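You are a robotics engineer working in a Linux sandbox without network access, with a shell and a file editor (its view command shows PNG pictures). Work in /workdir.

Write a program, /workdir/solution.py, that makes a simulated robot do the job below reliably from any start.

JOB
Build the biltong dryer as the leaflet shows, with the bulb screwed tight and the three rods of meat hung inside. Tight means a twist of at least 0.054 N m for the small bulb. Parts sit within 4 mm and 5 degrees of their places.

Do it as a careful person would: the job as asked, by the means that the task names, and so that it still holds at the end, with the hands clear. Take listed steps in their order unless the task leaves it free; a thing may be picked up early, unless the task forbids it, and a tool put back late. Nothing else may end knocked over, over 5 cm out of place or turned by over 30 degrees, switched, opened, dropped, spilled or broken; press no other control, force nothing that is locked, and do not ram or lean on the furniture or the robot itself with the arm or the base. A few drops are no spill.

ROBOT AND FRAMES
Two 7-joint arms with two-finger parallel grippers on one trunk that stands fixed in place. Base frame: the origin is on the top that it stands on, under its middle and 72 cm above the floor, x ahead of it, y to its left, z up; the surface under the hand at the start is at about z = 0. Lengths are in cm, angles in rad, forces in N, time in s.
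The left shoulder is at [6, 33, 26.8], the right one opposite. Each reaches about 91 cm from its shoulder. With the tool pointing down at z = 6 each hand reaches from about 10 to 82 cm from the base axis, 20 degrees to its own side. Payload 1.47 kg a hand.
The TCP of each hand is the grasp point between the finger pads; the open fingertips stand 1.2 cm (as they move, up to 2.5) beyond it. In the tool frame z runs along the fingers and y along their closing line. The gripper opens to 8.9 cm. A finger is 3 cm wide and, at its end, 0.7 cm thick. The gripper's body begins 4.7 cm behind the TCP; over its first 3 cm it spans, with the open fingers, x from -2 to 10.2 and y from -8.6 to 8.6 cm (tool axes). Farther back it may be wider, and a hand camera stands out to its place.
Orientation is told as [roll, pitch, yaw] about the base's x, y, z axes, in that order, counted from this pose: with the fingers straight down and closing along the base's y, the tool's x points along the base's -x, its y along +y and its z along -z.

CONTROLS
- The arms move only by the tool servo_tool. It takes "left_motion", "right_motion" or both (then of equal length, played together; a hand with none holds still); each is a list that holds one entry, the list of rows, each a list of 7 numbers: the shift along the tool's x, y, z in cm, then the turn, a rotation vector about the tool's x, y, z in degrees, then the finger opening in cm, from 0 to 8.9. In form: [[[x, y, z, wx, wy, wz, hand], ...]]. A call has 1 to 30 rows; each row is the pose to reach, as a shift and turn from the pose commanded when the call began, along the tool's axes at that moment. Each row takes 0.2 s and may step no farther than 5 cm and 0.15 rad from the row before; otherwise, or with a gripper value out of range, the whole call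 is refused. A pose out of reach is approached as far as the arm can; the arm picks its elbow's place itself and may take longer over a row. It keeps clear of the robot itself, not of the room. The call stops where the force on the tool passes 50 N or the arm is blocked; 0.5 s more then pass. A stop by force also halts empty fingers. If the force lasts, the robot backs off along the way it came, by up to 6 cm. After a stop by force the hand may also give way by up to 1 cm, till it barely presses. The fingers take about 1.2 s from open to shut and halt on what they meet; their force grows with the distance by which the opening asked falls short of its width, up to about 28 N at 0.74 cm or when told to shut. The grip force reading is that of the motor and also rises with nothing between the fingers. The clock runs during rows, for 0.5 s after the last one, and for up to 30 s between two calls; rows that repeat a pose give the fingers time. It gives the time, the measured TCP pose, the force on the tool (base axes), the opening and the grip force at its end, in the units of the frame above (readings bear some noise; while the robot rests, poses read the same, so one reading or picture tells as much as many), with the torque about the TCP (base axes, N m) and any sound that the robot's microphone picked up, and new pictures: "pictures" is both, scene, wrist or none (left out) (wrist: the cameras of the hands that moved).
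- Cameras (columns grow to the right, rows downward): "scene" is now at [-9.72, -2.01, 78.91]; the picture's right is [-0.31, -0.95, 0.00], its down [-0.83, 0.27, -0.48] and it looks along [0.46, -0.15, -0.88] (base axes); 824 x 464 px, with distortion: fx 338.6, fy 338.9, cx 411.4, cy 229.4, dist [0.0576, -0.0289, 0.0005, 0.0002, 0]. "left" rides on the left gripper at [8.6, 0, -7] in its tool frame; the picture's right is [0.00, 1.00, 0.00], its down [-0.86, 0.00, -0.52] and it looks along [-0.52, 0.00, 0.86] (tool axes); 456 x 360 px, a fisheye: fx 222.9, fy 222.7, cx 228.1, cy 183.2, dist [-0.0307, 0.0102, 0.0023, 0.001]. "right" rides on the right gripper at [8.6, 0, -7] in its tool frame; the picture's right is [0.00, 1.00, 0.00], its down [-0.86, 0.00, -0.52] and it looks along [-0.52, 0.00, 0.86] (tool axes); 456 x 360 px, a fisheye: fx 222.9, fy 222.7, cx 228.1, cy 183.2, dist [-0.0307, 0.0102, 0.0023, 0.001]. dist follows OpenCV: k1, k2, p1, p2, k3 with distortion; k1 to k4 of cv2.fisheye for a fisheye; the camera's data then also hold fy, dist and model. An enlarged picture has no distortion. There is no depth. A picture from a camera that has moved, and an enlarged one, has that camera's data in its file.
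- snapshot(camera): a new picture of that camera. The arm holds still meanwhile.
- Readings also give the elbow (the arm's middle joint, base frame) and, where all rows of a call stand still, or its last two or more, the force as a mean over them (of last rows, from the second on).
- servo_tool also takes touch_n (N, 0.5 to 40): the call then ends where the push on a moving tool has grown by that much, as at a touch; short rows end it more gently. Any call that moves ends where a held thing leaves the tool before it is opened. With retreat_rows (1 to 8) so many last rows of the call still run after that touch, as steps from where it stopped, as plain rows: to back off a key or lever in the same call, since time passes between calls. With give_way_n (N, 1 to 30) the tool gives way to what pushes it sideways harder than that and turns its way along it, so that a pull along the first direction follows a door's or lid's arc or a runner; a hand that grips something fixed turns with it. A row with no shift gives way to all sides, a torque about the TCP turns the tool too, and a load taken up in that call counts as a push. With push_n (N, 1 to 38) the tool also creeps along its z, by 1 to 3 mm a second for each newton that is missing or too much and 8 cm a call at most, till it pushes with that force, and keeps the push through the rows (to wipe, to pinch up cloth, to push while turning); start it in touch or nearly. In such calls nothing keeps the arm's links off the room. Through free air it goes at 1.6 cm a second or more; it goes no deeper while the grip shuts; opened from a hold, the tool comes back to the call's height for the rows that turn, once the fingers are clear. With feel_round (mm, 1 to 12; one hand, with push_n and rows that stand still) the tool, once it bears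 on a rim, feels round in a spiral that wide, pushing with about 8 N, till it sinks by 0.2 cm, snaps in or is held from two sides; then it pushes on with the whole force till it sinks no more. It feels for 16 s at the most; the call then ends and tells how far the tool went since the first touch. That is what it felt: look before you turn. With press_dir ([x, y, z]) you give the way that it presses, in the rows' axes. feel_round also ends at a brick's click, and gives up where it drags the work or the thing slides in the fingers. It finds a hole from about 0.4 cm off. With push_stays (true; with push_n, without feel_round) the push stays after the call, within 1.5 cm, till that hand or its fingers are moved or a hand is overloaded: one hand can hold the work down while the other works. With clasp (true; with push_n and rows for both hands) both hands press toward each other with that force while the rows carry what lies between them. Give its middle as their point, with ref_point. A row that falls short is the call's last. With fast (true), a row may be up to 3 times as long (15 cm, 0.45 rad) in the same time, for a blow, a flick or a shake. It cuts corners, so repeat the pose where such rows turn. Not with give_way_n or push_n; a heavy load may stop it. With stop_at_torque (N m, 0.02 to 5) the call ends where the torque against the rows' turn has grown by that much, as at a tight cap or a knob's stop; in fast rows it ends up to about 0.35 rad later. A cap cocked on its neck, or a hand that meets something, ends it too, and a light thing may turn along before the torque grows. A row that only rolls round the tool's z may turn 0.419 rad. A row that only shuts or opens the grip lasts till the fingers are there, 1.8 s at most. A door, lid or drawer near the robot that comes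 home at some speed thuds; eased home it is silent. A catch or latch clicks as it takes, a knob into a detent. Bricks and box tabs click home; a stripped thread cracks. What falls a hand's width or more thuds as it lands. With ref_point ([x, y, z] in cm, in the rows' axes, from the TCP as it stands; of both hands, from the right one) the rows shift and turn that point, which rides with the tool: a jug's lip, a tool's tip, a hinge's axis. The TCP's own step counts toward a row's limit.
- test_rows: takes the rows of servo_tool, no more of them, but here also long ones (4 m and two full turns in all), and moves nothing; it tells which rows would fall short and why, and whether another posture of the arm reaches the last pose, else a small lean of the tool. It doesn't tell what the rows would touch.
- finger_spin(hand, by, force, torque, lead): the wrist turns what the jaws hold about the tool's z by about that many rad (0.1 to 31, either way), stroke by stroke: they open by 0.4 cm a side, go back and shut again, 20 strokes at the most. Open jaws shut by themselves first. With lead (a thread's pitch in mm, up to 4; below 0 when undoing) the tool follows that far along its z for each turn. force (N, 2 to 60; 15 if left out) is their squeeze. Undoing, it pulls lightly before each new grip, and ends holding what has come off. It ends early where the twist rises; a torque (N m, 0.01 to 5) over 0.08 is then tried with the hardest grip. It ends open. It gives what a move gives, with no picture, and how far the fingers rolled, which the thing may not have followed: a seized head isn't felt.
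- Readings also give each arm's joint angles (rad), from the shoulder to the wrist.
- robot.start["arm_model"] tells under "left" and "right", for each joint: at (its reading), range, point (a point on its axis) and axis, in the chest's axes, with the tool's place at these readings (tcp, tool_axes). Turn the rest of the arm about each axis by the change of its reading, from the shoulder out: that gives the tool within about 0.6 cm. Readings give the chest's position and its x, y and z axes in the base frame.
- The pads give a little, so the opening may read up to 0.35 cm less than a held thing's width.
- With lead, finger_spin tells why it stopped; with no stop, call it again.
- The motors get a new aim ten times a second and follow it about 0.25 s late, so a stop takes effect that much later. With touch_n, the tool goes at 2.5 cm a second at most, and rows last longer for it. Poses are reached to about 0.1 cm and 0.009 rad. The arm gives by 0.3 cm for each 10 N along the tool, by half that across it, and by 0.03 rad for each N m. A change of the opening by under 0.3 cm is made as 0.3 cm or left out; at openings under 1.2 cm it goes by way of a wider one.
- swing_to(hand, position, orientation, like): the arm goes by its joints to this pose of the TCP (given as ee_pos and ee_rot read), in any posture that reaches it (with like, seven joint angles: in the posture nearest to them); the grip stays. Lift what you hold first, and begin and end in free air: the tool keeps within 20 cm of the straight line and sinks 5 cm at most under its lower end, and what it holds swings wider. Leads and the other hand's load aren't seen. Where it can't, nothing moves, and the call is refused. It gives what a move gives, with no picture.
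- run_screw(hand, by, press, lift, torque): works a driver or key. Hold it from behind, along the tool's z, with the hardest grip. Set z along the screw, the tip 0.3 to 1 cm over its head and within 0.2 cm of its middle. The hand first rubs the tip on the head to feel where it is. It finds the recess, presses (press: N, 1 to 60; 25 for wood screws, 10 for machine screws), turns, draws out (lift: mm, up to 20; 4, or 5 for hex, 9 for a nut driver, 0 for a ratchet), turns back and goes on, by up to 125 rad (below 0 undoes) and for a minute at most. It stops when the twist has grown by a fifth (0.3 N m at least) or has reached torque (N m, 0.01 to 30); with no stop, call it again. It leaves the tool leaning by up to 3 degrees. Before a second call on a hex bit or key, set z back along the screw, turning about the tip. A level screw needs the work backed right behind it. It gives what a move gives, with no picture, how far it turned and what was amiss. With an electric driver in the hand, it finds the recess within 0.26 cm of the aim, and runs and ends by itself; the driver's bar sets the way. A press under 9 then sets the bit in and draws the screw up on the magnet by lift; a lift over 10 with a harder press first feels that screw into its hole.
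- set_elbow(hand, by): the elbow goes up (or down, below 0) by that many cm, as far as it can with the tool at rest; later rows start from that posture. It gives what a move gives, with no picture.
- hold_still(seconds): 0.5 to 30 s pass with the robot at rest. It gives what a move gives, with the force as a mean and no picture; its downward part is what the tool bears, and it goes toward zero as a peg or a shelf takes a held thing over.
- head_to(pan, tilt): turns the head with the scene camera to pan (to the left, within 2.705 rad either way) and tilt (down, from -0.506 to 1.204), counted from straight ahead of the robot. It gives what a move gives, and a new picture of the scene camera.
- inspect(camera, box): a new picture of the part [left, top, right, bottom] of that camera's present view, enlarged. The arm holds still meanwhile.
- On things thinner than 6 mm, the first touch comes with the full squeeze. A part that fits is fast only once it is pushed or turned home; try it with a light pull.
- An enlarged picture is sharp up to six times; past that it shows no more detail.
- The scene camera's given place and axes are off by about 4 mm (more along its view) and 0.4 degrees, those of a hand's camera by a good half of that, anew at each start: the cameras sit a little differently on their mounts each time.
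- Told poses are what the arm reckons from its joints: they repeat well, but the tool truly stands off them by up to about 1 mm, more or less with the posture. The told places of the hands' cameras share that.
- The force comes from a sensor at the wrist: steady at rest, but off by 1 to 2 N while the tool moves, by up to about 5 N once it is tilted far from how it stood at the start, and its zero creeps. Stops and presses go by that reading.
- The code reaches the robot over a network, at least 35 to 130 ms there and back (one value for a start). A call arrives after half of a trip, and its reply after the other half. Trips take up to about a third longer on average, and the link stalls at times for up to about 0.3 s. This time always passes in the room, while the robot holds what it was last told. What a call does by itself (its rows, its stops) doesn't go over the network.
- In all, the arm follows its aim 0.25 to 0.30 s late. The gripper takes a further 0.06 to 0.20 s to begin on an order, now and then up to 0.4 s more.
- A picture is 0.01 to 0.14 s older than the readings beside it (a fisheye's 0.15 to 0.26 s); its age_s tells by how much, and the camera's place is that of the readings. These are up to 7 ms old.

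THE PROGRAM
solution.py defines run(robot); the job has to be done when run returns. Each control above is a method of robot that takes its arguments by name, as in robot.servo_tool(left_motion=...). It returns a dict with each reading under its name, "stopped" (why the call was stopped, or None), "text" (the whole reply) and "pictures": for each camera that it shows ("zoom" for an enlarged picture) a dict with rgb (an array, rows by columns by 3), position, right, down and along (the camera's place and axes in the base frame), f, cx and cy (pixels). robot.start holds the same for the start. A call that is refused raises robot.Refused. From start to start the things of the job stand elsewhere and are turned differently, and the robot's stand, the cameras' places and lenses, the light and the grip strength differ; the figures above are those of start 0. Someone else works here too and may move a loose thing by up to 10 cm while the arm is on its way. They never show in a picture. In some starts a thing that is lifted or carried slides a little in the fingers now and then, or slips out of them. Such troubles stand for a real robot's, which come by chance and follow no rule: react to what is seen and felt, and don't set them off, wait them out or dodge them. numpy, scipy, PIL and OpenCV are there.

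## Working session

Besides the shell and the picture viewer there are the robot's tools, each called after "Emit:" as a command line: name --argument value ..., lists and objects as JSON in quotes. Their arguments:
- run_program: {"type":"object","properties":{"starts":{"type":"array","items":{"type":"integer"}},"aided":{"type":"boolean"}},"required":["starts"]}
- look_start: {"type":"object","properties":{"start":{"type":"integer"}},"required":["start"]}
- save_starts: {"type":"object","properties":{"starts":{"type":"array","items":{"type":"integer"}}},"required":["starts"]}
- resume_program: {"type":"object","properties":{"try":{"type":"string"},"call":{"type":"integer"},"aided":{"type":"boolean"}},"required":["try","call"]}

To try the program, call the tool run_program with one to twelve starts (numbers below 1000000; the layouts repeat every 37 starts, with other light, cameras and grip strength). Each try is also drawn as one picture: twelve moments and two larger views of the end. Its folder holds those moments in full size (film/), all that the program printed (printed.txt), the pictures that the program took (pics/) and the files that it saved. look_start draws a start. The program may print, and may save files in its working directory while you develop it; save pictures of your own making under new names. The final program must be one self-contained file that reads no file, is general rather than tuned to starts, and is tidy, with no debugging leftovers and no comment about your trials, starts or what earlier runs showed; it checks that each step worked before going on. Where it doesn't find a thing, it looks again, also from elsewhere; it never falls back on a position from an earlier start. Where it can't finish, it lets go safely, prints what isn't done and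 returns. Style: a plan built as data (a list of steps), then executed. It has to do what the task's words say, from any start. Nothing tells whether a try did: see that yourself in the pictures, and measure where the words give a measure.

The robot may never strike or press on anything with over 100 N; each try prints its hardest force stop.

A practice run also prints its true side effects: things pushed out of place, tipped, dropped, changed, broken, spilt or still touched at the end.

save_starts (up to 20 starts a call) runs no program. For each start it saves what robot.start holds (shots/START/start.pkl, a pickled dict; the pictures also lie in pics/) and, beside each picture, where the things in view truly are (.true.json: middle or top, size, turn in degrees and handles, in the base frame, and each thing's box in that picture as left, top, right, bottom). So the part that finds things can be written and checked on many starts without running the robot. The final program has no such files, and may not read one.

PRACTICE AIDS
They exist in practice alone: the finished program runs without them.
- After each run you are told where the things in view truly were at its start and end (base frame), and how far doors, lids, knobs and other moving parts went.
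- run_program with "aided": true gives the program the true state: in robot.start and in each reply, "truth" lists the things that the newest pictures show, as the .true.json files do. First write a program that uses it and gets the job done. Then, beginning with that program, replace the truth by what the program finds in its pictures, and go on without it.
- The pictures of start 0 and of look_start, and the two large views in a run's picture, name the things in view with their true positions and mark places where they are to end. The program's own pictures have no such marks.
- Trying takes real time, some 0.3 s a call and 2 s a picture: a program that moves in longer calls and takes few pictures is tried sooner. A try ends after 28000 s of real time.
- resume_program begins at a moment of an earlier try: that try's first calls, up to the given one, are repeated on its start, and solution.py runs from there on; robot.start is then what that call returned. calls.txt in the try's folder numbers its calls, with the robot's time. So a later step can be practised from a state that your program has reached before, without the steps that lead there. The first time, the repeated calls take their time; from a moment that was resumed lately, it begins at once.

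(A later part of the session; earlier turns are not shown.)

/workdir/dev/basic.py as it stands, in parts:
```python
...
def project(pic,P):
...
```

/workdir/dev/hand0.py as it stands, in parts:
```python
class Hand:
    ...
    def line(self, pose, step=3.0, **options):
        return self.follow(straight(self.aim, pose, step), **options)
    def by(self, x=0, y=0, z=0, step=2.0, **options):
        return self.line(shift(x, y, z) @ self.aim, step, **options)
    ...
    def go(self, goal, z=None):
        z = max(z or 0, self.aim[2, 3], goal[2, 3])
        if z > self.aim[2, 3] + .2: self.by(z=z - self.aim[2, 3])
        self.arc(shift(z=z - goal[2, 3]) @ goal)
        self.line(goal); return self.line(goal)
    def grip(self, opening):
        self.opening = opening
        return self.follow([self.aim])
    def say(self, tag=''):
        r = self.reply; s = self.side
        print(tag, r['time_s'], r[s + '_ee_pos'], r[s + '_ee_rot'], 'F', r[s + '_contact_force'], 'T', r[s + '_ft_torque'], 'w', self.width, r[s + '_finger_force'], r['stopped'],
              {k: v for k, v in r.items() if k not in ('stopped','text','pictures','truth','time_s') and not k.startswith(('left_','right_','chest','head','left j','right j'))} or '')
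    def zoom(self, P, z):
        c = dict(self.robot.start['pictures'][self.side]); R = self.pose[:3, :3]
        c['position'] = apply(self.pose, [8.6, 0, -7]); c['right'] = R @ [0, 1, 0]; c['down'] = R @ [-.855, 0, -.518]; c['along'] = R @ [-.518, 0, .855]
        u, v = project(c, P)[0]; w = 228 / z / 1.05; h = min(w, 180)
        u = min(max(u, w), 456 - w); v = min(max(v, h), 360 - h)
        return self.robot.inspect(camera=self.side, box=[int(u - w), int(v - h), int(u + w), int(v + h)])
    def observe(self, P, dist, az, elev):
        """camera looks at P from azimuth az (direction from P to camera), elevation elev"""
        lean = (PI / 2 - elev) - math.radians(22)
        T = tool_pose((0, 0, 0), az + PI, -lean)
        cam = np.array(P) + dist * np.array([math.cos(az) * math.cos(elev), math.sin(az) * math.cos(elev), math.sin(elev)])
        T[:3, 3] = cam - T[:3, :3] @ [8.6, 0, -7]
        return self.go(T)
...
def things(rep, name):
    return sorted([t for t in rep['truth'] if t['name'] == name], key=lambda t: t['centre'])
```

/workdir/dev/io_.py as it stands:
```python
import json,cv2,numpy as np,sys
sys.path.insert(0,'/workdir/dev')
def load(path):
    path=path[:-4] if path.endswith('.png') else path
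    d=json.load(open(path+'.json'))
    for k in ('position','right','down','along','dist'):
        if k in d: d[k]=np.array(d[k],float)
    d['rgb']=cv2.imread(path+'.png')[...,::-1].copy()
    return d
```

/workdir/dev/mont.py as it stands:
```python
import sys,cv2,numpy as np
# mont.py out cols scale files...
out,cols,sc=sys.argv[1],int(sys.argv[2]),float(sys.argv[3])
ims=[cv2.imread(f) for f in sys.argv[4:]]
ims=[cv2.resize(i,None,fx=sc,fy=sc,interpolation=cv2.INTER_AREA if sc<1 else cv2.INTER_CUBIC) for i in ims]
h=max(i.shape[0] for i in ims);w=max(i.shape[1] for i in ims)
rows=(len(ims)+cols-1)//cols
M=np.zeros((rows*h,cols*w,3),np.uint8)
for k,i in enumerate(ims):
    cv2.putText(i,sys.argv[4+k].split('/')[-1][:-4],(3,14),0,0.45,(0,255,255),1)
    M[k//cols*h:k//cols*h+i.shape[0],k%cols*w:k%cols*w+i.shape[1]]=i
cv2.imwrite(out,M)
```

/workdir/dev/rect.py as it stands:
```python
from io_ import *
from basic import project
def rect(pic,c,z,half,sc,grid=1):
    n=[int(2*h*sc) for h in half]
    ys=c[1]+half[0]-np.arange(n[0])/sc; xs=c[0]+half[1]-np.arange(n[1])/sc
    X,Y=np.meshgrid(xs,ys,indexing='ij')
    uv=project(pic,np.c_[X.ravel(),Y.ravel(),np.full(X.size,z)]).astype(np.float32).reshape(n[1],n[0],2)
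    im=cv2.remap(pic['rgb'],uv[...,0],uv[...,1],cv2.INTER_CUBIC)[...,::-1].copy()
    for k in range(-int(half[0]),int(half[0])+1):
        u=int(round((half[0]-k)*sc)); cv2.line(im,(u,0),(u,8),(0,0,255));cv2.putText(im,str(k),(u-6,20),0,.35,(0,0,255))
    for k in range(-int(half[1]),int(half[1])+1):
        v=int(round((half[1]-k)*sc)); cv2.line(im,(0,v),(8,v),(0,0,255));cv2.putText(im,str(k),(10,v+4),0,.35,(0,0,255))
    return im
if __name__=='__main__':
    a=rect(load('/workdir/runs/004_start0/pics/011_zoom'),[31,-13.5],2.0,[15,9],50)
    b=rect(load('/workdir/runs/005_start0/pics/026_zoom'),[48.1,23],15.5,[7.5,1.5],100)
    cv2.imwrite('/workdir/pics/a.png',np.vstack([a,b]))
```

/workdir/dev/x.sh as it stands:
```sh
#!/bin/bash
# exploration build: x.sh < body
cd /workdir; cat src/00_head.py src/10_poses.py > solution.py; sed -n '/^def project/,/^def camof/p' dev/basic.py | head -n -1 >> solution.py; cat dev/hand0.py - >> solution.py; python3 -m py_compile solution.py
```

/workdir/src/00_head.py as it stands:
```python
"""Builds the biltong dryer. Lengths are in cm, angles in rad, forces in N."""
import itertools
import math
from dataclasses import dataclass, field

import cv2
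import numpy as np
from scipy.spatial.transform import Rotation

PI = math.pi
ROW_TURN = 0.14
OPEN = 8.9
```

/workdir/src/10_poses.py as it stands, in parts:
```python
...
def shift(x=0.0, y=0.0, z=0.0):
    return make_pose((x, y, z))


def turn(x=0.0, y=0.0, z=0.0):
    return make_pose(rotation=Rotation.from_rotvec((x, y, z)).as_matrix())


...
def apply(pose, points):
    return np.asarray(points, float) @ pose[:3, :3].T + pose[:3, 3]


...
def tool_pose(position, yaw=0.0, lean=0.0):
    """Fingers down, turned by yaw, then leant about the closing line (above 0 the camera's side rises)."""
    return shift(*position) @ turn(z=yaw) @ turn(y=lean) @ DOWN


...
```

View /workdir/pics/a.png

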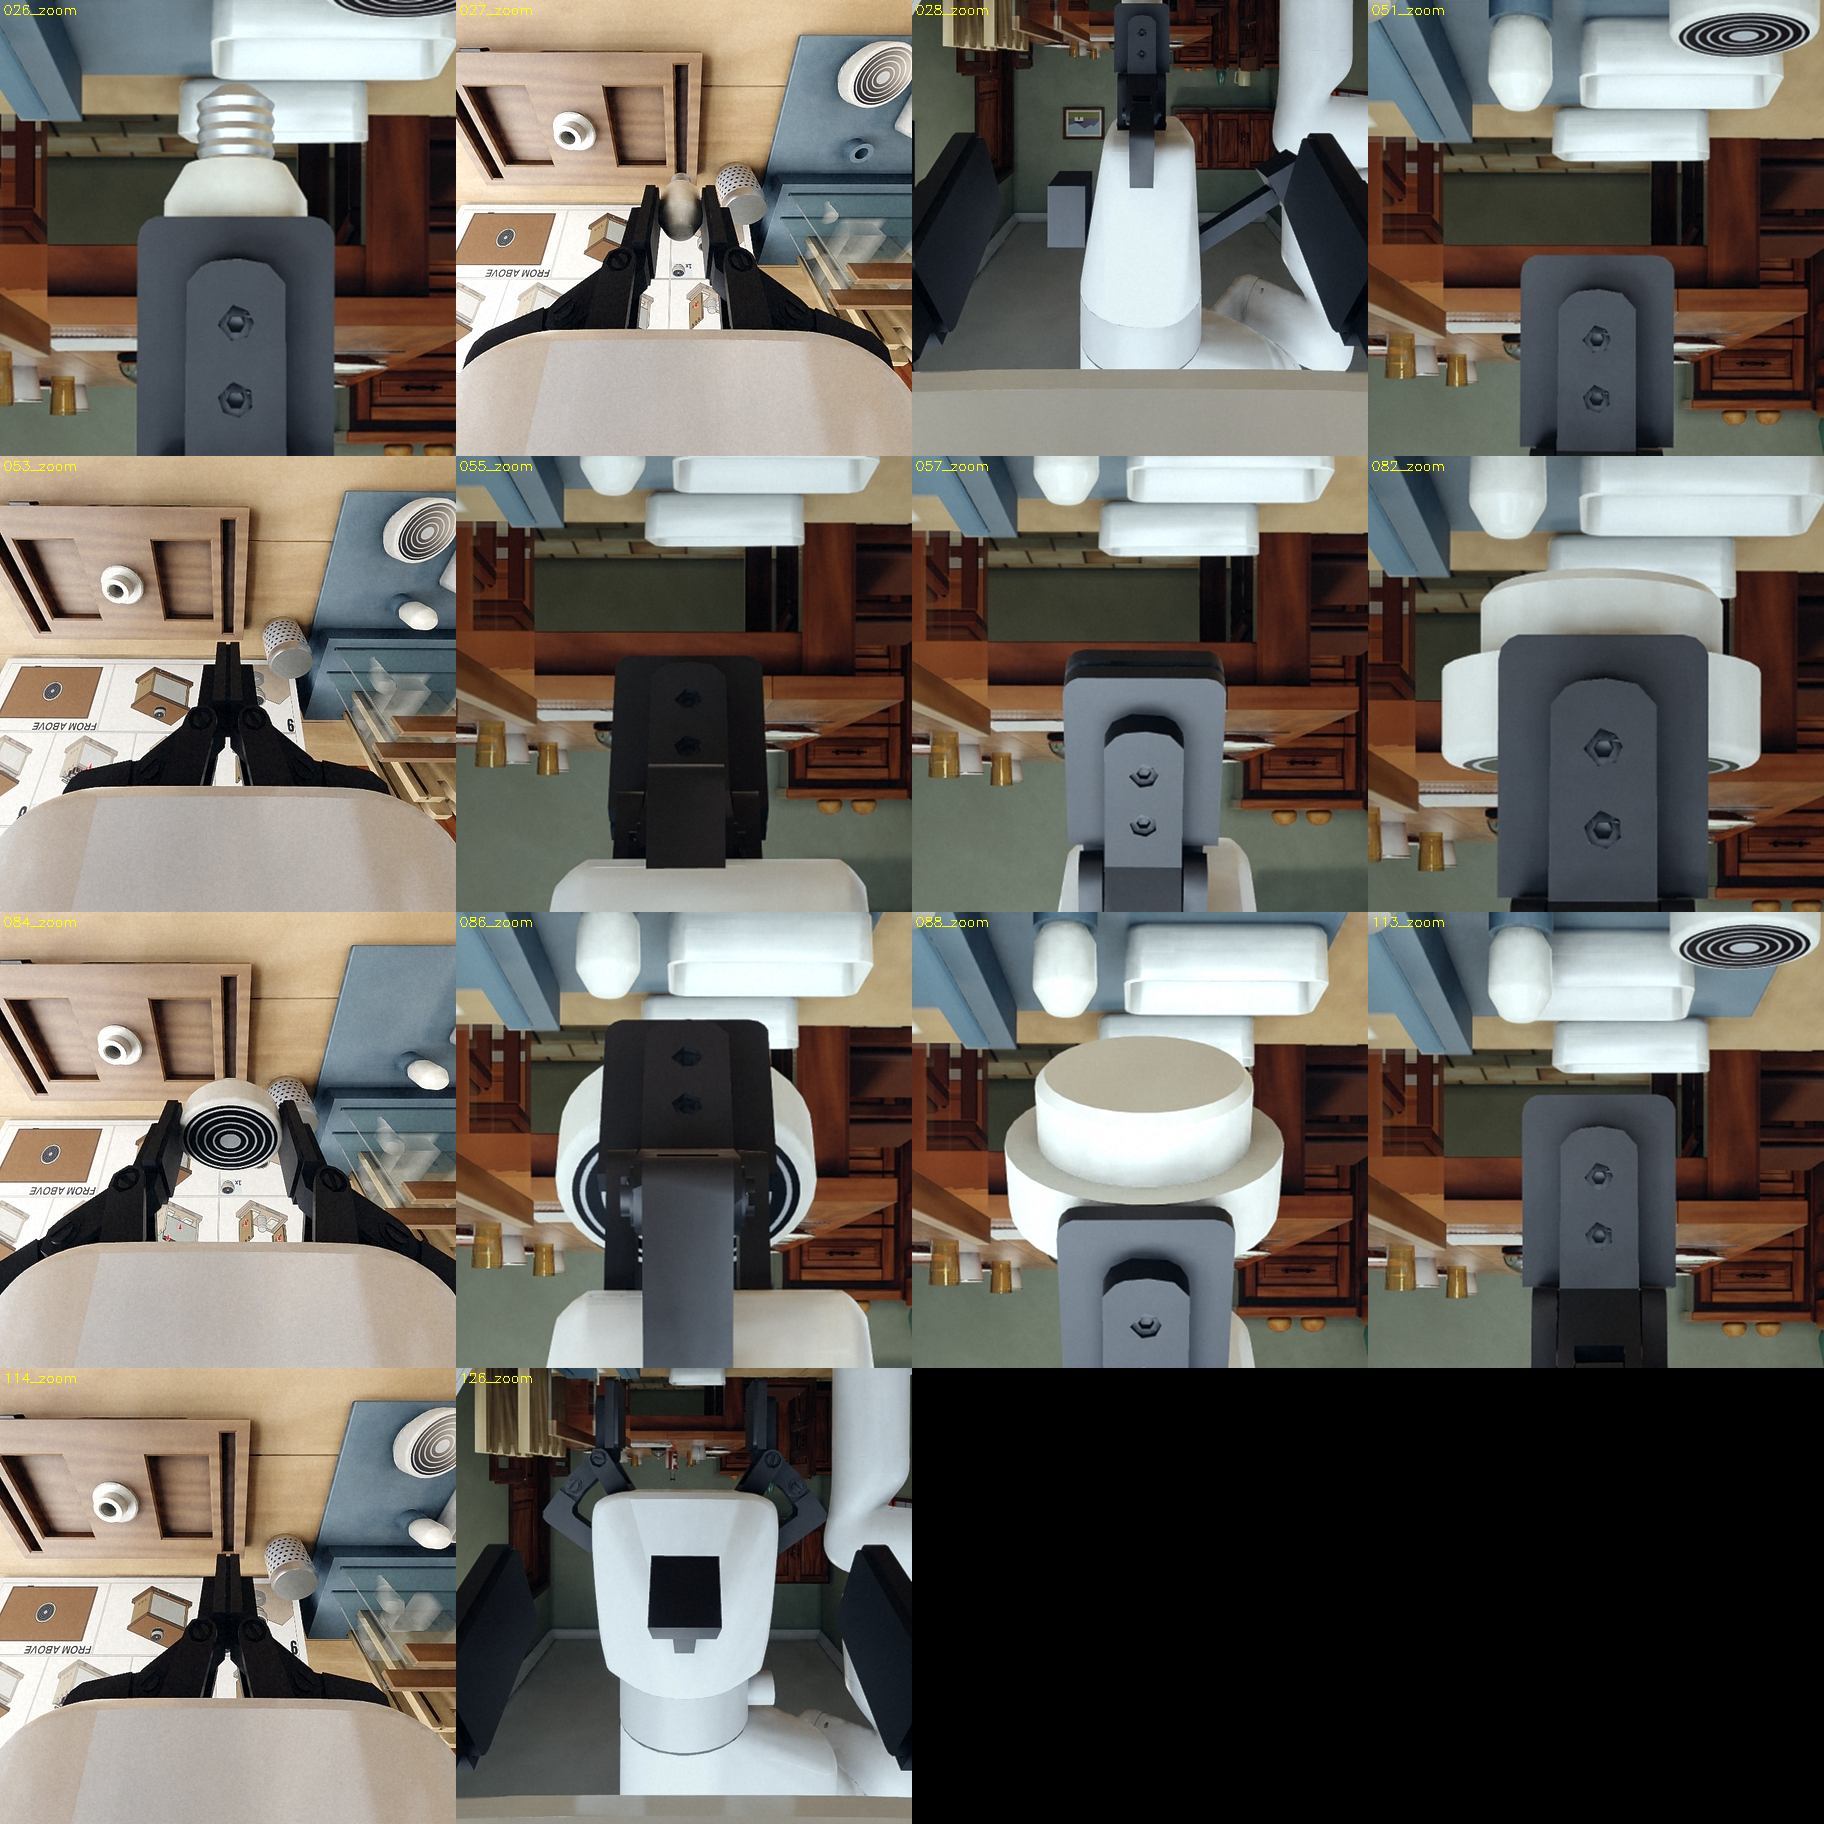

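```bash
cd /workdir/dev; head -5 ../runs/009_start34/printed.txt | cut -c1-150; cat > rectv.py <<'E'
from io_ import *
from basic import project
def rectv(pic,c,half,sc,axis=(1,0,0),up=(0,0,1)):
    n=[int(2*h*sc) for h in half]
    us=-half[0]+np.arange(n[0])/sc; zs=half[1]-np.arange(n[1])/sc
    Z,U=np.meshgrid(zs,us,indexing='ij')
    P=np.array(c)+U.reshape(-1,1)*np.array(axis)+Z.reshape(-1,1)*np.array(up)
    uv=project(pic,P).astype(np.float32).reshape(n[1],n[0],2)
    im=cv2.remap(pic['rgb'],uv[...,0],uv[...,1],cv2.INTER_CUBIC)[...,::-1].copy()
    im=(255*(im/255.)**.7).astype(np.uint8)
    for k in range(-int(half[0]),int(half[0])+1):
        u=int(round((half[0]+k)*sc)); cv2.line(im,(u,0),(u,8),(0,0,255));cv2.putText(im,str(k),(u-6,20),0,.35,(0,255,255))
    for k in range(-int(half[1]),int(half[1])+1):
        v=int(round((half[1]-k)*sc)); cv2.line(im,(0,v),(8,v),(0,0,255));cv2.putText(im,str(k),(10,v+4),0,.35,(0,255,255))
    return im
if __name__=='__main__':
    D='/workdir/runs/009_start34/pics/'
    a=rectv(load(D+'028_zoom'),[31,3,16.6+10],[12,12],25)
    b=rectv(load(D+'126_zoom'),[31,3,14+10],[12,12],25)
    c=rectv(load(D+'026_zoom'),[31,3,14],[3,3],100)
    d=rectv(load(D+'082_zoom'),[31,3,14],[3,3],100)
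    cv2.imwrite('/workdir/pics/a.png',np.vstack([np.hstack([a,b]),np.hstack([c,d])]))
E
python3 rectv.py
```

```text
obs 17.8 [30.96, -10.32, 21.38] [0.0, -1.037, 1.571] F [1.6, -2.9, 2.9] T [-0.16, 0.12, 0.21] w 8.9 0.1 None 
bulb 27.2 [34.1, 24.04, 5.9] [-0.002, 0.0, 0.103] F [0.0, 0.1, 0.2] T [-0.03, 0.0, 0.0] w 4.51 0.0 None 
grip 28.6 [34.1, 24.04, 5.91] [-0.002, 0.0, 0.103] F [-0.2, 0.1, 0.4] T [0.0, 0.01, 0.0] w 2.56 25.7 None 
lift 30.4 [34.12, 24.0, 17.93] [-0.002, 0.0, 0.103] F [0.1, -0.2, -0.4] T [0.05, 0.01, 0.0] w 2.56 26.0 None 
back 42.1 [34.13, 24.03, 5.9] [0.002, -0.002, 0.103] F [0.0, 0.5, 1.0] T [-0.01, 0.02, 0.0] w 2.56 25.3 stopped in row 1 (left hand): the force on the
```

View /workdir/pics/a.png

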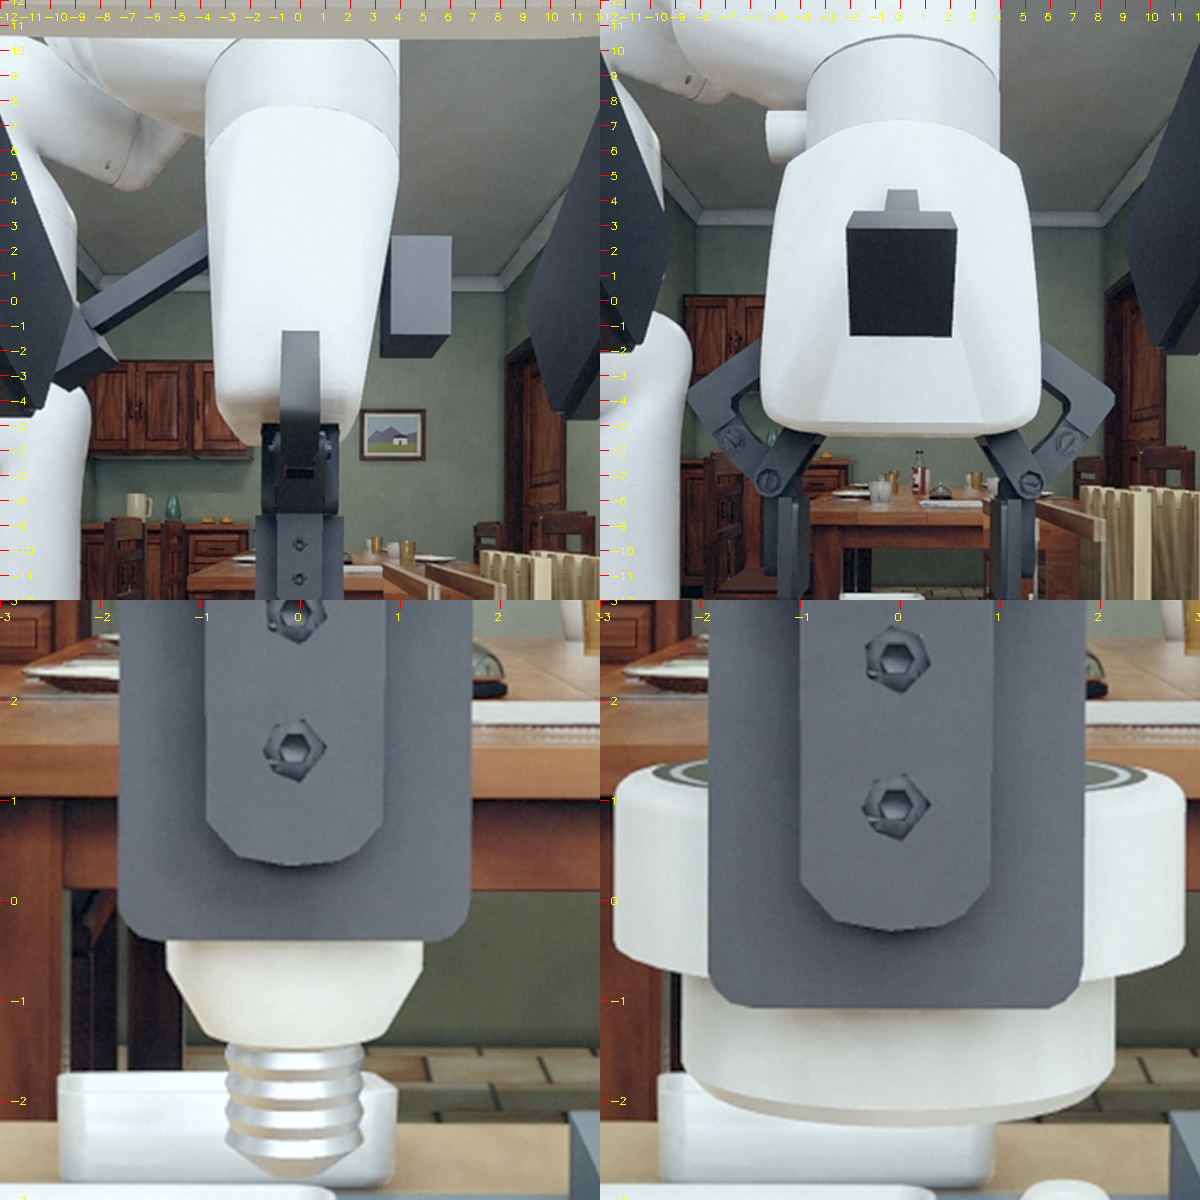

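```bash
cd /workdir
sed -i "s/r\[s + '_finger_force'\], r\['stopped'\],/r[s + '_finger_force'], (r['stopped'] or '')[:45],/; s/k.startswith(('left_'/k.startswith(('stopped','left_'/" dev/hand0.py
dev/x.sh <<'E'
def run(robot):
    L=Hand(robot,'left');R=Hand(robot,'right');S=robot.start
    R.by(z=38-R.pose[2,3]); R.go(tool_pose((30,-45,38),1.0))
    def show(H,name,c,yaw,z,op,lift,at,extra,put=True):
        H.go(tool_pose((c[0],c[1],z+6),yaw),z=34); H.grip(op); H.by(z=-6,touch_n=5); H.say(name); H.grip(0); H.say('grip')
        home=H.aim
        H.by(z=lift); H.say('lift'); H.go(at); extra(H)
        H.go(shift(z=lift)@home); H.line(shift(z=lift/2)@home); H.line(shift(z=-.2)@home,1.0,touch_n=4); H.say('back'); H.grip(op); H.by(z=12)
    R.observe([29,3,14],24,-PI/2,0.15)
    def under(H):
        R.zoom([29,3,14],4); H.line(H.aim@turn(x=-0.9));R.zoom(apply(L.pose,[0,0,4]),4); H.line(H.aim@turn(x=0.9))
    show(L,'guard',things(S,'bulb guard')[0]['centre'],-0.3,7.6,7,12,tool_pose((29,3,18),0),under)
    show(L,'dish',things(S,'drip dish')[0]['centre'],-0.07+PI,3.6,7.2,12,tool_pose((29,3,15.5),PI),lambda H:R.zoom([29,3,14],3))
    def board(H):
        R.zoom([29,3,20],2); R.zoom([24,3,13],6); H.zoom([29,3,20],1.5)
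    b=things(S,'end board')[0]; show(L,'board',b['centre'],math.radians(b['yaw']-180)+3*PI/2,15.5,3,17,tool_pose((29,3,28),0),board)
    def pane(H):
        R.zoom([29,3,20],1.5); R.zoom([19,3,14],6); R.zoom([19,3,26],6);H.zoom([29,3,20],1.5)
    b=things(S,'window pane')[0]; show(L,'pane',b['centre'],math.radians(b['yaw']+90)+3*PI/2,14.5,3,17,tool_pose((29,3,28),0),pane)
    L.go(tool_pose((30,40,35),PI/2)); R.go(tool_pose((30,-35,35),PI/2))
    L.observe([27,-12,16],28,PI/2,0.1)
    def rod(H):
        L.zoom([27,-12,16],1.6);L.zoom([19,-12,16],4);H.zoom([27,-12,16],1.5)
    b=things(S,'rod of biltong')[0]; show(R,'rod',b['centre'],math.radians(b['yaw']+90)+PI/2,14.9,2,12,tool_pose((27,-12,23),PI),rod)
    def lid(H):
        L.zoom([27,-12,19],1.6); H.line(H.aim@turn(x=-0.6)); H.say('tilt'); L.zoom([27,-12,19],1.3); H.line(H.aim@turn(x=0.6))
    b=things(S,'dryer lid')[0]; show(R,'lid',b['centre'],math.radians(b['yaw']),4.9,7,14,tool_pose((27,-12,23),PI),lid)
E
grep -E '^   30 ' tab.txt | cut -c1-60
```

```text
   30 [53.9, -3.4, 13.3] [42.0, 19.3, 26.5] -89.0 0 [0.0, 26
   30 [32.4, 24.0, 4.0] [5.1, 5.1, 6.6] -94.0 0 [0.7, 7.3] 
   30 [27.2, 37.3, 2.0] [5.6, 9.0, 2.6] -94.0 0 [0.7, 3.3] 
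   30 [29.8, 49.9, 1.8] [5.6, 9.0, 2.6] 84.0 12 [0.0, 3.7] 
   30 [31.0, -3.5, 2.2] [26.8, 15.5, 4.4] -90.0 0 [0.0, 4.4]
   30 [29.3, -47.3, 2.3] [26.0, 14.8, 3.2] -151.0 0 [0.7, 3.
   30 [47.9, 33.9, 8.1] [1.2, 13.0, 14.8] 176.0 0 [0.7, 15.5
   30 [52.4, 33.6, 8.1] [1.2, 13.0, 14.8] 176.0 0 [0.7, 15.5
   30 [38.3, 34.6, 1.6] [27.6, 32.6, 3.1] -94.0 0 [0.0, 3.1]
   30 [48.1, -41.9, 8.6] [24.0, 0.9, 10.0] -91.0 0 [3.6, 13.
   30 [52.3, -42.0, 8.6] [24.0, 0.9, 10.0] -91.0 0 [3.6, 13.
   30 [56.5, -42.1, 8.6] [24.0, 0.9, 10.0] -91.0 0 [3.6, 13.
   30 [24.8, 28.5, 2.2] [5.6, 5.6, 3.0] -94.0 0 [0.7, 3.7] 
   30 [33.6, 30.9, 3.3] [2.6, 2.6, 4.9] -94.0 0 [0.8, 5.7] 
   30 [39.3, 34.5, 7.4] [22.7, 0.8, 13.4] -94.0 0 [0.7, 14.1
   30 [43.5, 34.2, 7.4] [22.7, 0.8, 13.4] -94.0 0 [0.7, 14.1
```

Emit:
run_program --starts '[30]' --aided true

```text
start 30: the program ran to its end; ended at 268 s after 157 calls; force stops 0; side effects: none; picture: runs/010_start30/film.png
truly, at the start (base frame, cm): dryer base middle [31.0, -3.5, 2.2], turned -90.0 degrees; bulb guard middle [32.4, 24.0, 4.0], turned -94.0 degrees; drip dish middle [29.8, 49.9, 1.8], turned 84.0 degrees; end board middle [47.9, 33.9, 8.1], turned 176.0 degrees; window pane middle [39.3, 34.5, 7.4], turned -94.0 degrees; drip dish middle [27.2, 37.3, 2.0], turned -94.0 degrees; end board middle [52.4, 33.6, 8.1], turned 176.0 degrees; window pane middle [43.5, 34.2, 7.4], turned -94.0 degrees; rod of biltong middle [48.1, -41.9, 8.6], turned -91.0 degrees; rod of biltong middle [52.3, -42.0, 8.6], turned -91.0 degrees; rod of biltong middle [56.5, -42.1, 8.6], turned -91.0 degrees; dryer lid middle [29.3, -47.3, 2.3], turned -151.0 degrees; round fan middle [24.8, 28.5, 2.2], turned -94.0 degrees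; small bulb middle [33.6, 30.9, 3.3], turned -94.0 degrees; biltong dryer leaflet middle [53.9, -3.4, 13.3], turned -89.0 degrees; panel rack middle [38.3, 34.6, 1.6], turned -94.0 degrees
truly, at the end (base frame, cm): dryer base middle [31.0, -3.5, 2.2], turned -90.0 degrees; bulb guard middle [31.0, 32.7, 4.0], turned -102.0 degrees; drip dish middle [48.4, 3.4, -66.9], turned 93.0 degrees; end board middle [47.5, 40.5, 8.1], turned 168.0 degrees; window pane middle [39.2, 42.2, 7.4], turned -102.0 degrees; drip dish middle [27.4, 39.7, 4.4], turned -75.0 degrees; end board middle [52.0, 39.5, 8.1], turned 168.0 degrees; window pane middle [43.2, 41.4, 7.4], turned -102.0 degrees; rod of biltong middle [48.1, -42.0, 8.6], turned -91.0 degrees; rod of biltong middle [52.3, -42.0, 8.6], turned -91.0 degrees; rod of biltong middle [56.5, -42.1, 8.6], turned -91.0 degrees; dryer lid middle [29.3, -47.4, 2.3], turned -151.0 degrees; round fan middle [23.8, 38.2, 2.2], turned -100.0 degrees; small bulb middle [33.2, 39.5, 3.4], turned -106.0 degrees; rod stand middle [43.1, -41.8, 7.1], turned -91.0 degrees; biltong dryer leaflet middle [53.9, -3.4, 13.3], turned -89.0 degrees
66.9 [27.15, 37.31, 3.55] [-0.007, 0.0, 3.072] F [-0.2, 0.1, 0.1] T [-0.02, -0.03, 0.0] w 7.29 0.1  
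grip 68.7 [27.12, 37.31, 3.64] [-0.005, 0.0, 3.072] F [0.2, 0.2, 0.2] T [0.0, -0.03, -0.01] w 5.55 26.6  
lift 71.5 [27.24, 37.42, 15.59] [-0.005, 0.0, 3.072] F [-0.1, 0.1, -0.8] T [-0.01, -0.01, -0.01] w 5.55 27.4  
back 82.5 [27.22, 37.3, 9.82] [-0.007, 0.002, 3.067] F [0.1, 0.2, -0.4] T [-0.03, 0.01, -0.01] w 5.55 27.5 stopped in row 1 (left hand): the force on th 
board 96.7 [47.88, 33.95, 17.96] [-0.004, 0.005, -1.641] F [0.1, 0.1, 1.1] T [-0.02, 0.06, 0.0] w 2.96 0.0 stopped in row 3 (left hand): the force on th 
grip 98.1 [47.87, 33.95, 17.95] [-0.004, 0.005, -1.641] F [0.2, 0.2, -0.1] T [-0.05, 0.03, -0.01] w 0.0 22.5  
lift 100.5 [47.82, 34.03, 34.95] [-0.004, 0.005, -1.641] F [0.1, 0.2, 0.0] T [-0.03, 0.03, -0.01] w 0.0 22.7  
back 127.2 [47.84, 34.0, 17.8] [-0.003, 0.002, -1.642] F [-0.1, 0.2, -0.1] T [-0.04, -0.01, -0.01] w 0.0 22.7  
pane 139.8 [39.34, 34.5, 16.5] [0.0, 0.002, -1.639] F [0.0, -0.2, 0.7] T [-0.01, 0.02, -0.02] w 3.0 0.2 stopped in row 4 (left hand): the force on th 
grip 141.0 [39.33, 34.5, 16.48] [0.0, 0.002, -1.639] F [0.0, 0.2, 0.0] T [-0.04, 0.01, -0.02] w 0.0 22.4  
lift 143.3 [39.25, 34.54, 33.51] [0.002, 0.002, -1.639] F [0.0, 0.3, -0.1] T [-0.06, 0.01, -0.01] w 0.0 22.5  
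back 169.8 [39.37, 34.47, 16.31] [-0.002, 0.004, -1.641] F [0.0, 0.2, 0.2] T [-0.04, 0.01, -0.01] w 0.0 22.2  
rod 206.0 [48.02, -41.89, 14.9] [-0.002, 0.0, 1.554] F [0.4, 0.3, 0.4] T [-0.05, 0.06, 0.01] w 1.96 0.1  
grip 207.2 [48.12, -41.92, 14.89] [-0.002, 0.0, 1.554] F [0.1, 0.5, 0.2] T [-0.02, 0.03, 0.01] w 0.81 27.8  
lift 208.9 [48.11, -41.92, 26.87] [0.0, 0.0, 1.554] F [-0.1, 0.8, -0.8] T [-0.13, 0.0, 0.02] w 0.81 28.0  
back 225.2 [48.08, -41.95, 14.89] [0.0, 0.004, 1.554] F [-0.3, 0.5, 0.9] T [0.16, 0.07, 0.08] w 0.81 27.8 stopped in row 7 (right hand): the force on t 
lid 241.2 [29.38, -47.36, 4.94] [0.0, 0.0, -2.633] F [0.2, 0.6, 0.3] T [-0.1, 0.05, 0.01] w 6.96 0.0  
grip 243.3 [29.34, -47.34, 4.92] [0.0, 0.0, -2.633] F [0.1, 0.4, 0.3] T [-0.32, -0.05, 0.0] w 5.51 27.8  
lift 246.0 [29.31, -47.42, 18.83] [0.0, 0.0, -2.633] F [0.1, 0.7, -2.0] T [-0.11, 0.02, 0.01] w 5.51 27.9  
tilt 252.9 [26.98, -11.99, 23.03] [0.597, -0.002, 3.135] F [0.1, 0.8, -2.6] T [-0.06, 0.02, -0.01] w 5.51 27.3  
back 265.2 [29.27, -47.35, 4.9] [0.002, -0.003, -2.635] F [0.1, 0.5, -2.6] T [-0.09, 0.0, 0.01] w 5.51 27.7 stopped in row 8 (right hand): the force on t
```

```bash
cd /workdir; D=$(ls -d runs/* | tail -1); python3 dev/mont.py pics/a.png 4 1 $D/pics/*zoom.png
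```

```text
(no output)
```

View /workdir/pics/a.png

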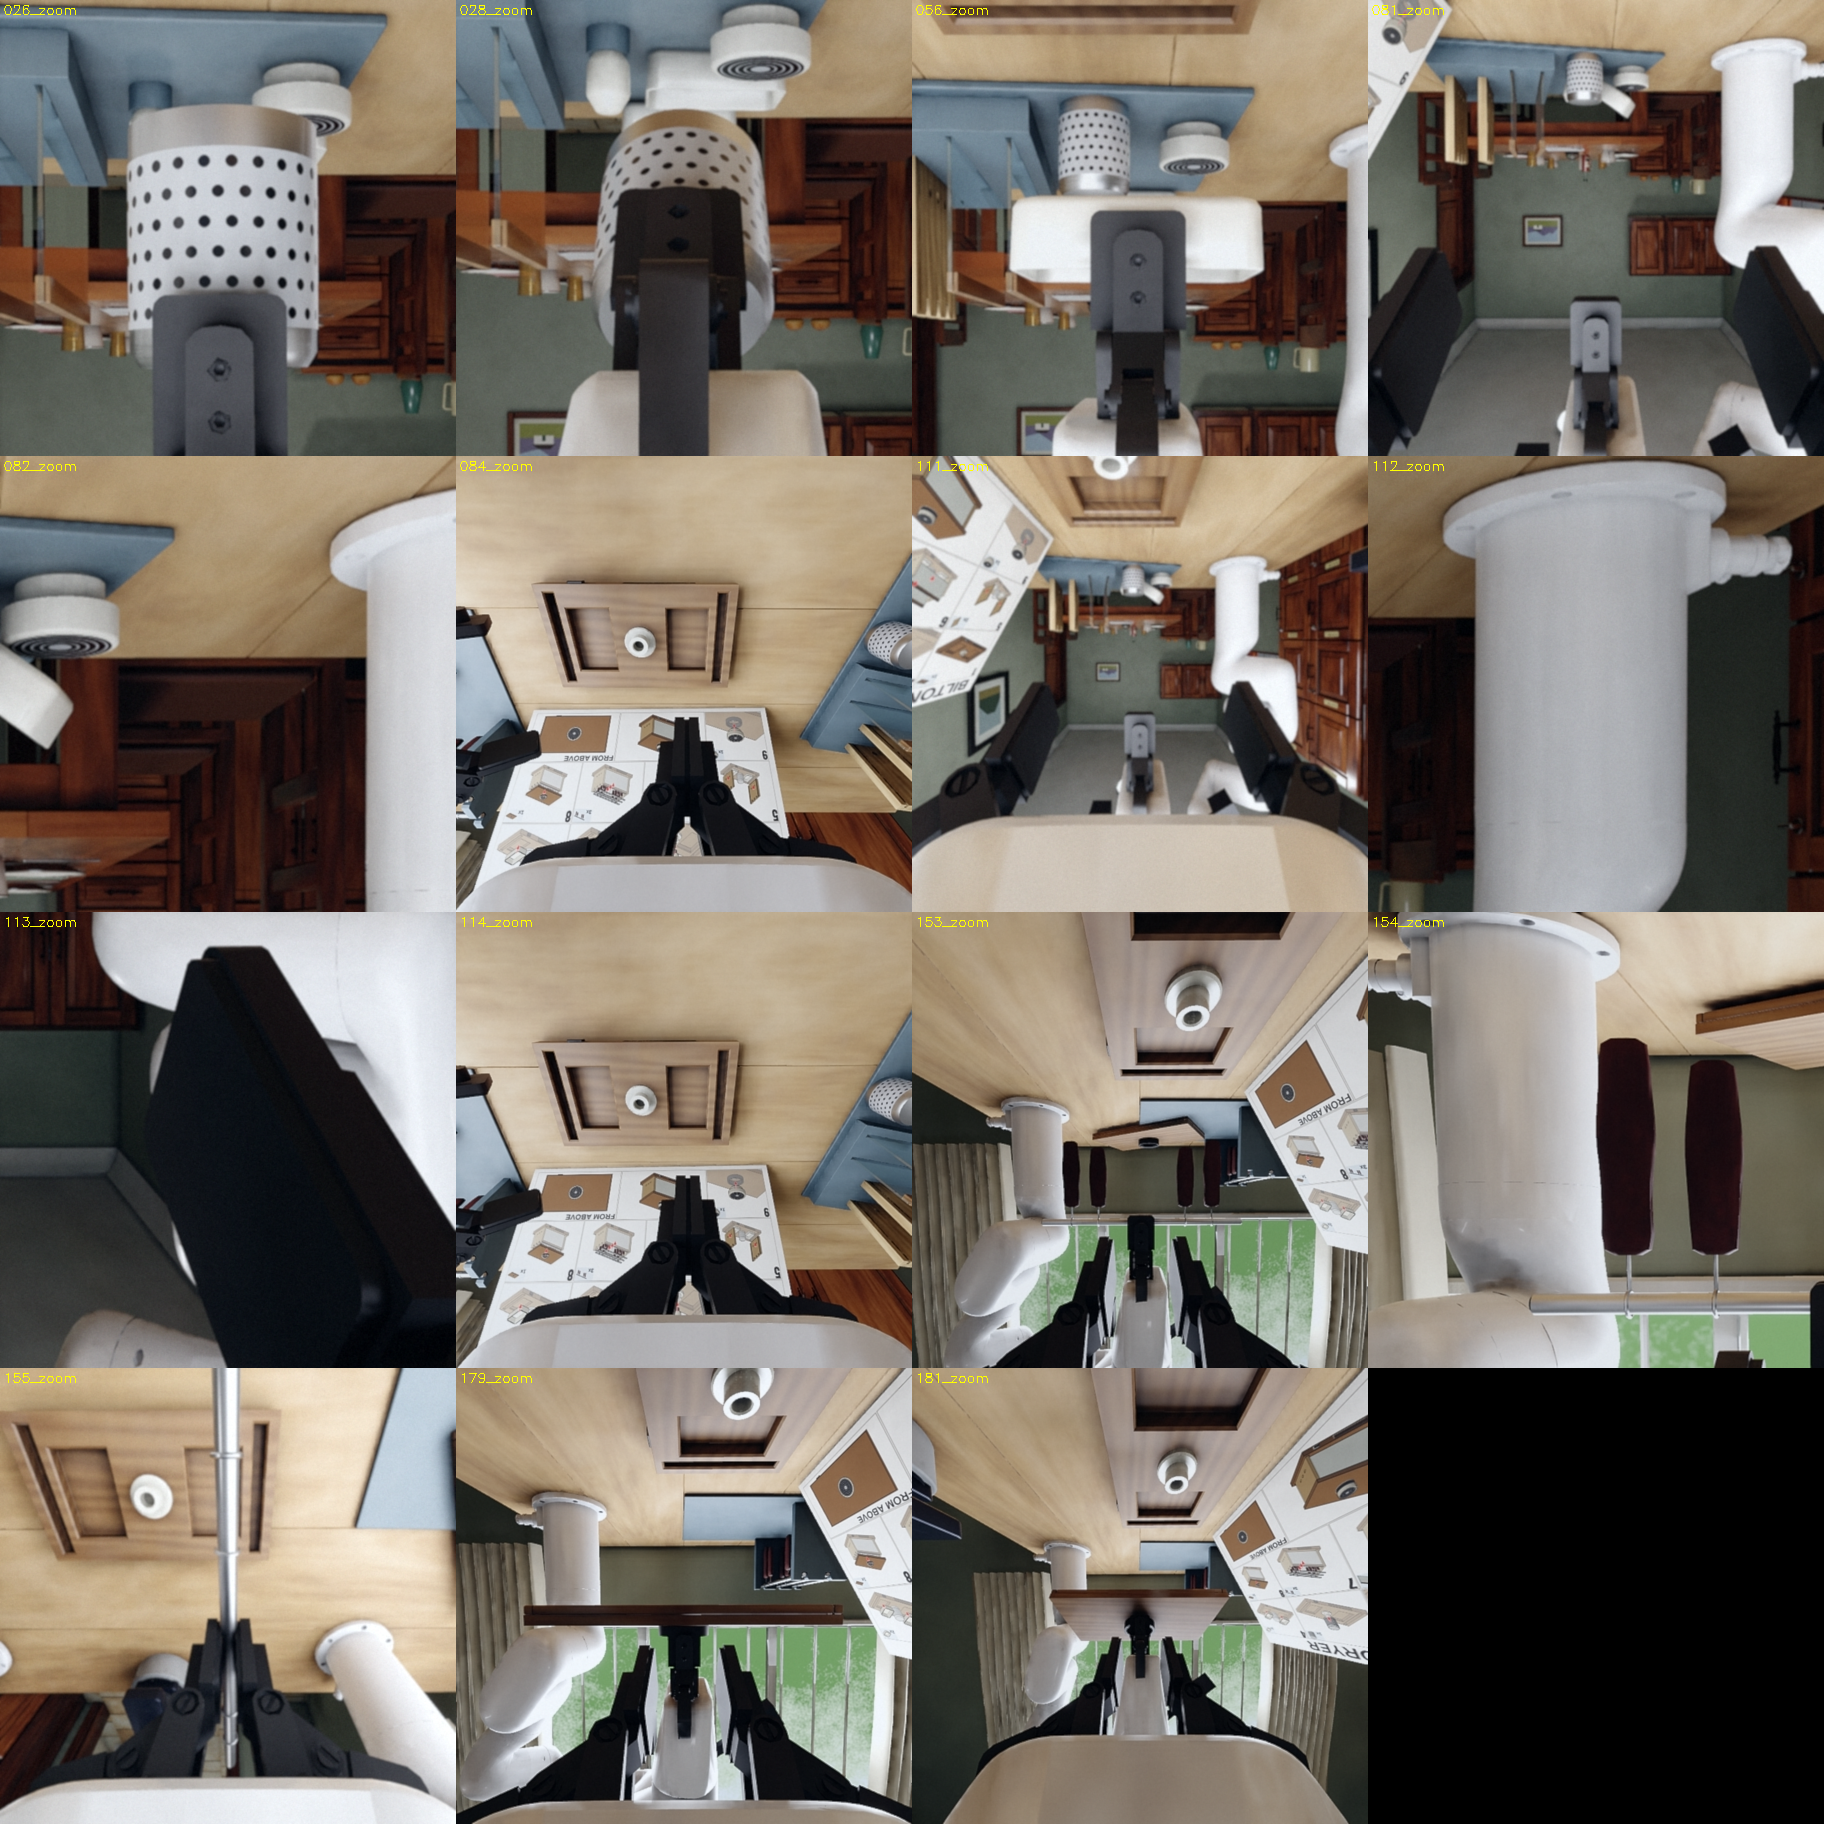

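```bash
cd /workdir
dev/x.sh <<'E'
def run(robot):
    L=Hand(robot,'left');R=Hand(robot,'right');S=robot.start
    R.by(z=38-R.pose[2,3]); R.go(tool_pose((30,-45,38),1.0))
    def show(H,name,c,yaw,z,op,lift,at,extra,put=True):
        H.go(tool_pose((c[0],c[1],z+6),yaw),z=34); H.grip(op); H.by(z=-6,touch_n=5); H.say(name); H.grip(0); H.say('grip')
        home=H.aim
        H.by(z=lift); H.say('lift'); H.go(at); extra(H)
        H.go(shift(z=lift)@home); H.line(shift(z=lift/2)@home); H.line(shift(z=-.2)@home,1.0,touch_n=4); H.say('back'); H.grip(op); H.by(z=12)
    R.observe([29,8,14],28,-PI/2,0.15)
    def under(H):
        H.line(H.aim@turn(x=0.9));R.zoom(apply(L.pose,[0,0,4]),5); H.line(H.aim@turn(x=-0.9))
    show(L,'guard',things(S,'bulb guard')[0]['centre'],-0.3,7.6,7,12,tool_pose((29,8,18),0),under)
    def board(H):
        R.zoom([29,8,16],2); R.zoom([24,8,9],6); R.zoom([25,8,22],6); H.zoom([29,8,20],1.5)
    b=things(S,'end board')[0]; show(L,'board',b['centre'],math.radians(b['yaw']-180)+3*PI/2,15.5,3,17,tool_pose((29,8,23),0),board)
    def pane(H):
        R.zoom([29,8,16],1.8); R.zoom([19,8,9],6); R.zoom([19,8,21],6);H.zoom([29,8,20],1.5)
        H.go(tool_pose((29,8,23),PI/2-0.1)); R.zoom([29,-3,16],2);R.zoom([29,-3,9.5],6)
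    b=things(S,'window pane')[0]; show(L,'pane',b['centre'],math.radians(b['yaw']+90)+3*PI/2,14.5,3,17,tool_pose((29,8,23),0),pane)
    L.go(tool_pose((30,40,35),PI/2)); R.go(tool_pose((30,-35,35),PI/2)); L.grip(8.9)
    L.observe([27,-12,16],28,PI/2,0.1)
    def lid(H):
        H.line(H.aim@turn(x=0.8)); H.say('tilt'); L.zoom([27,-12,19],1.8); L.zoom(apply(H.pose,[11,5,3]),5); L.zoom(apply(H.pose,[11,-5,3]),5);H.line(H.aim@turn(x=-0.8))
    b=things(S,'dryer lid')[0]; show(R,'lid',b['centre'],math.radians(b['yaw']),4.9,7,14,tool_pose((27,-12,21),PI),lid)
E
```

```text
(no output)
```

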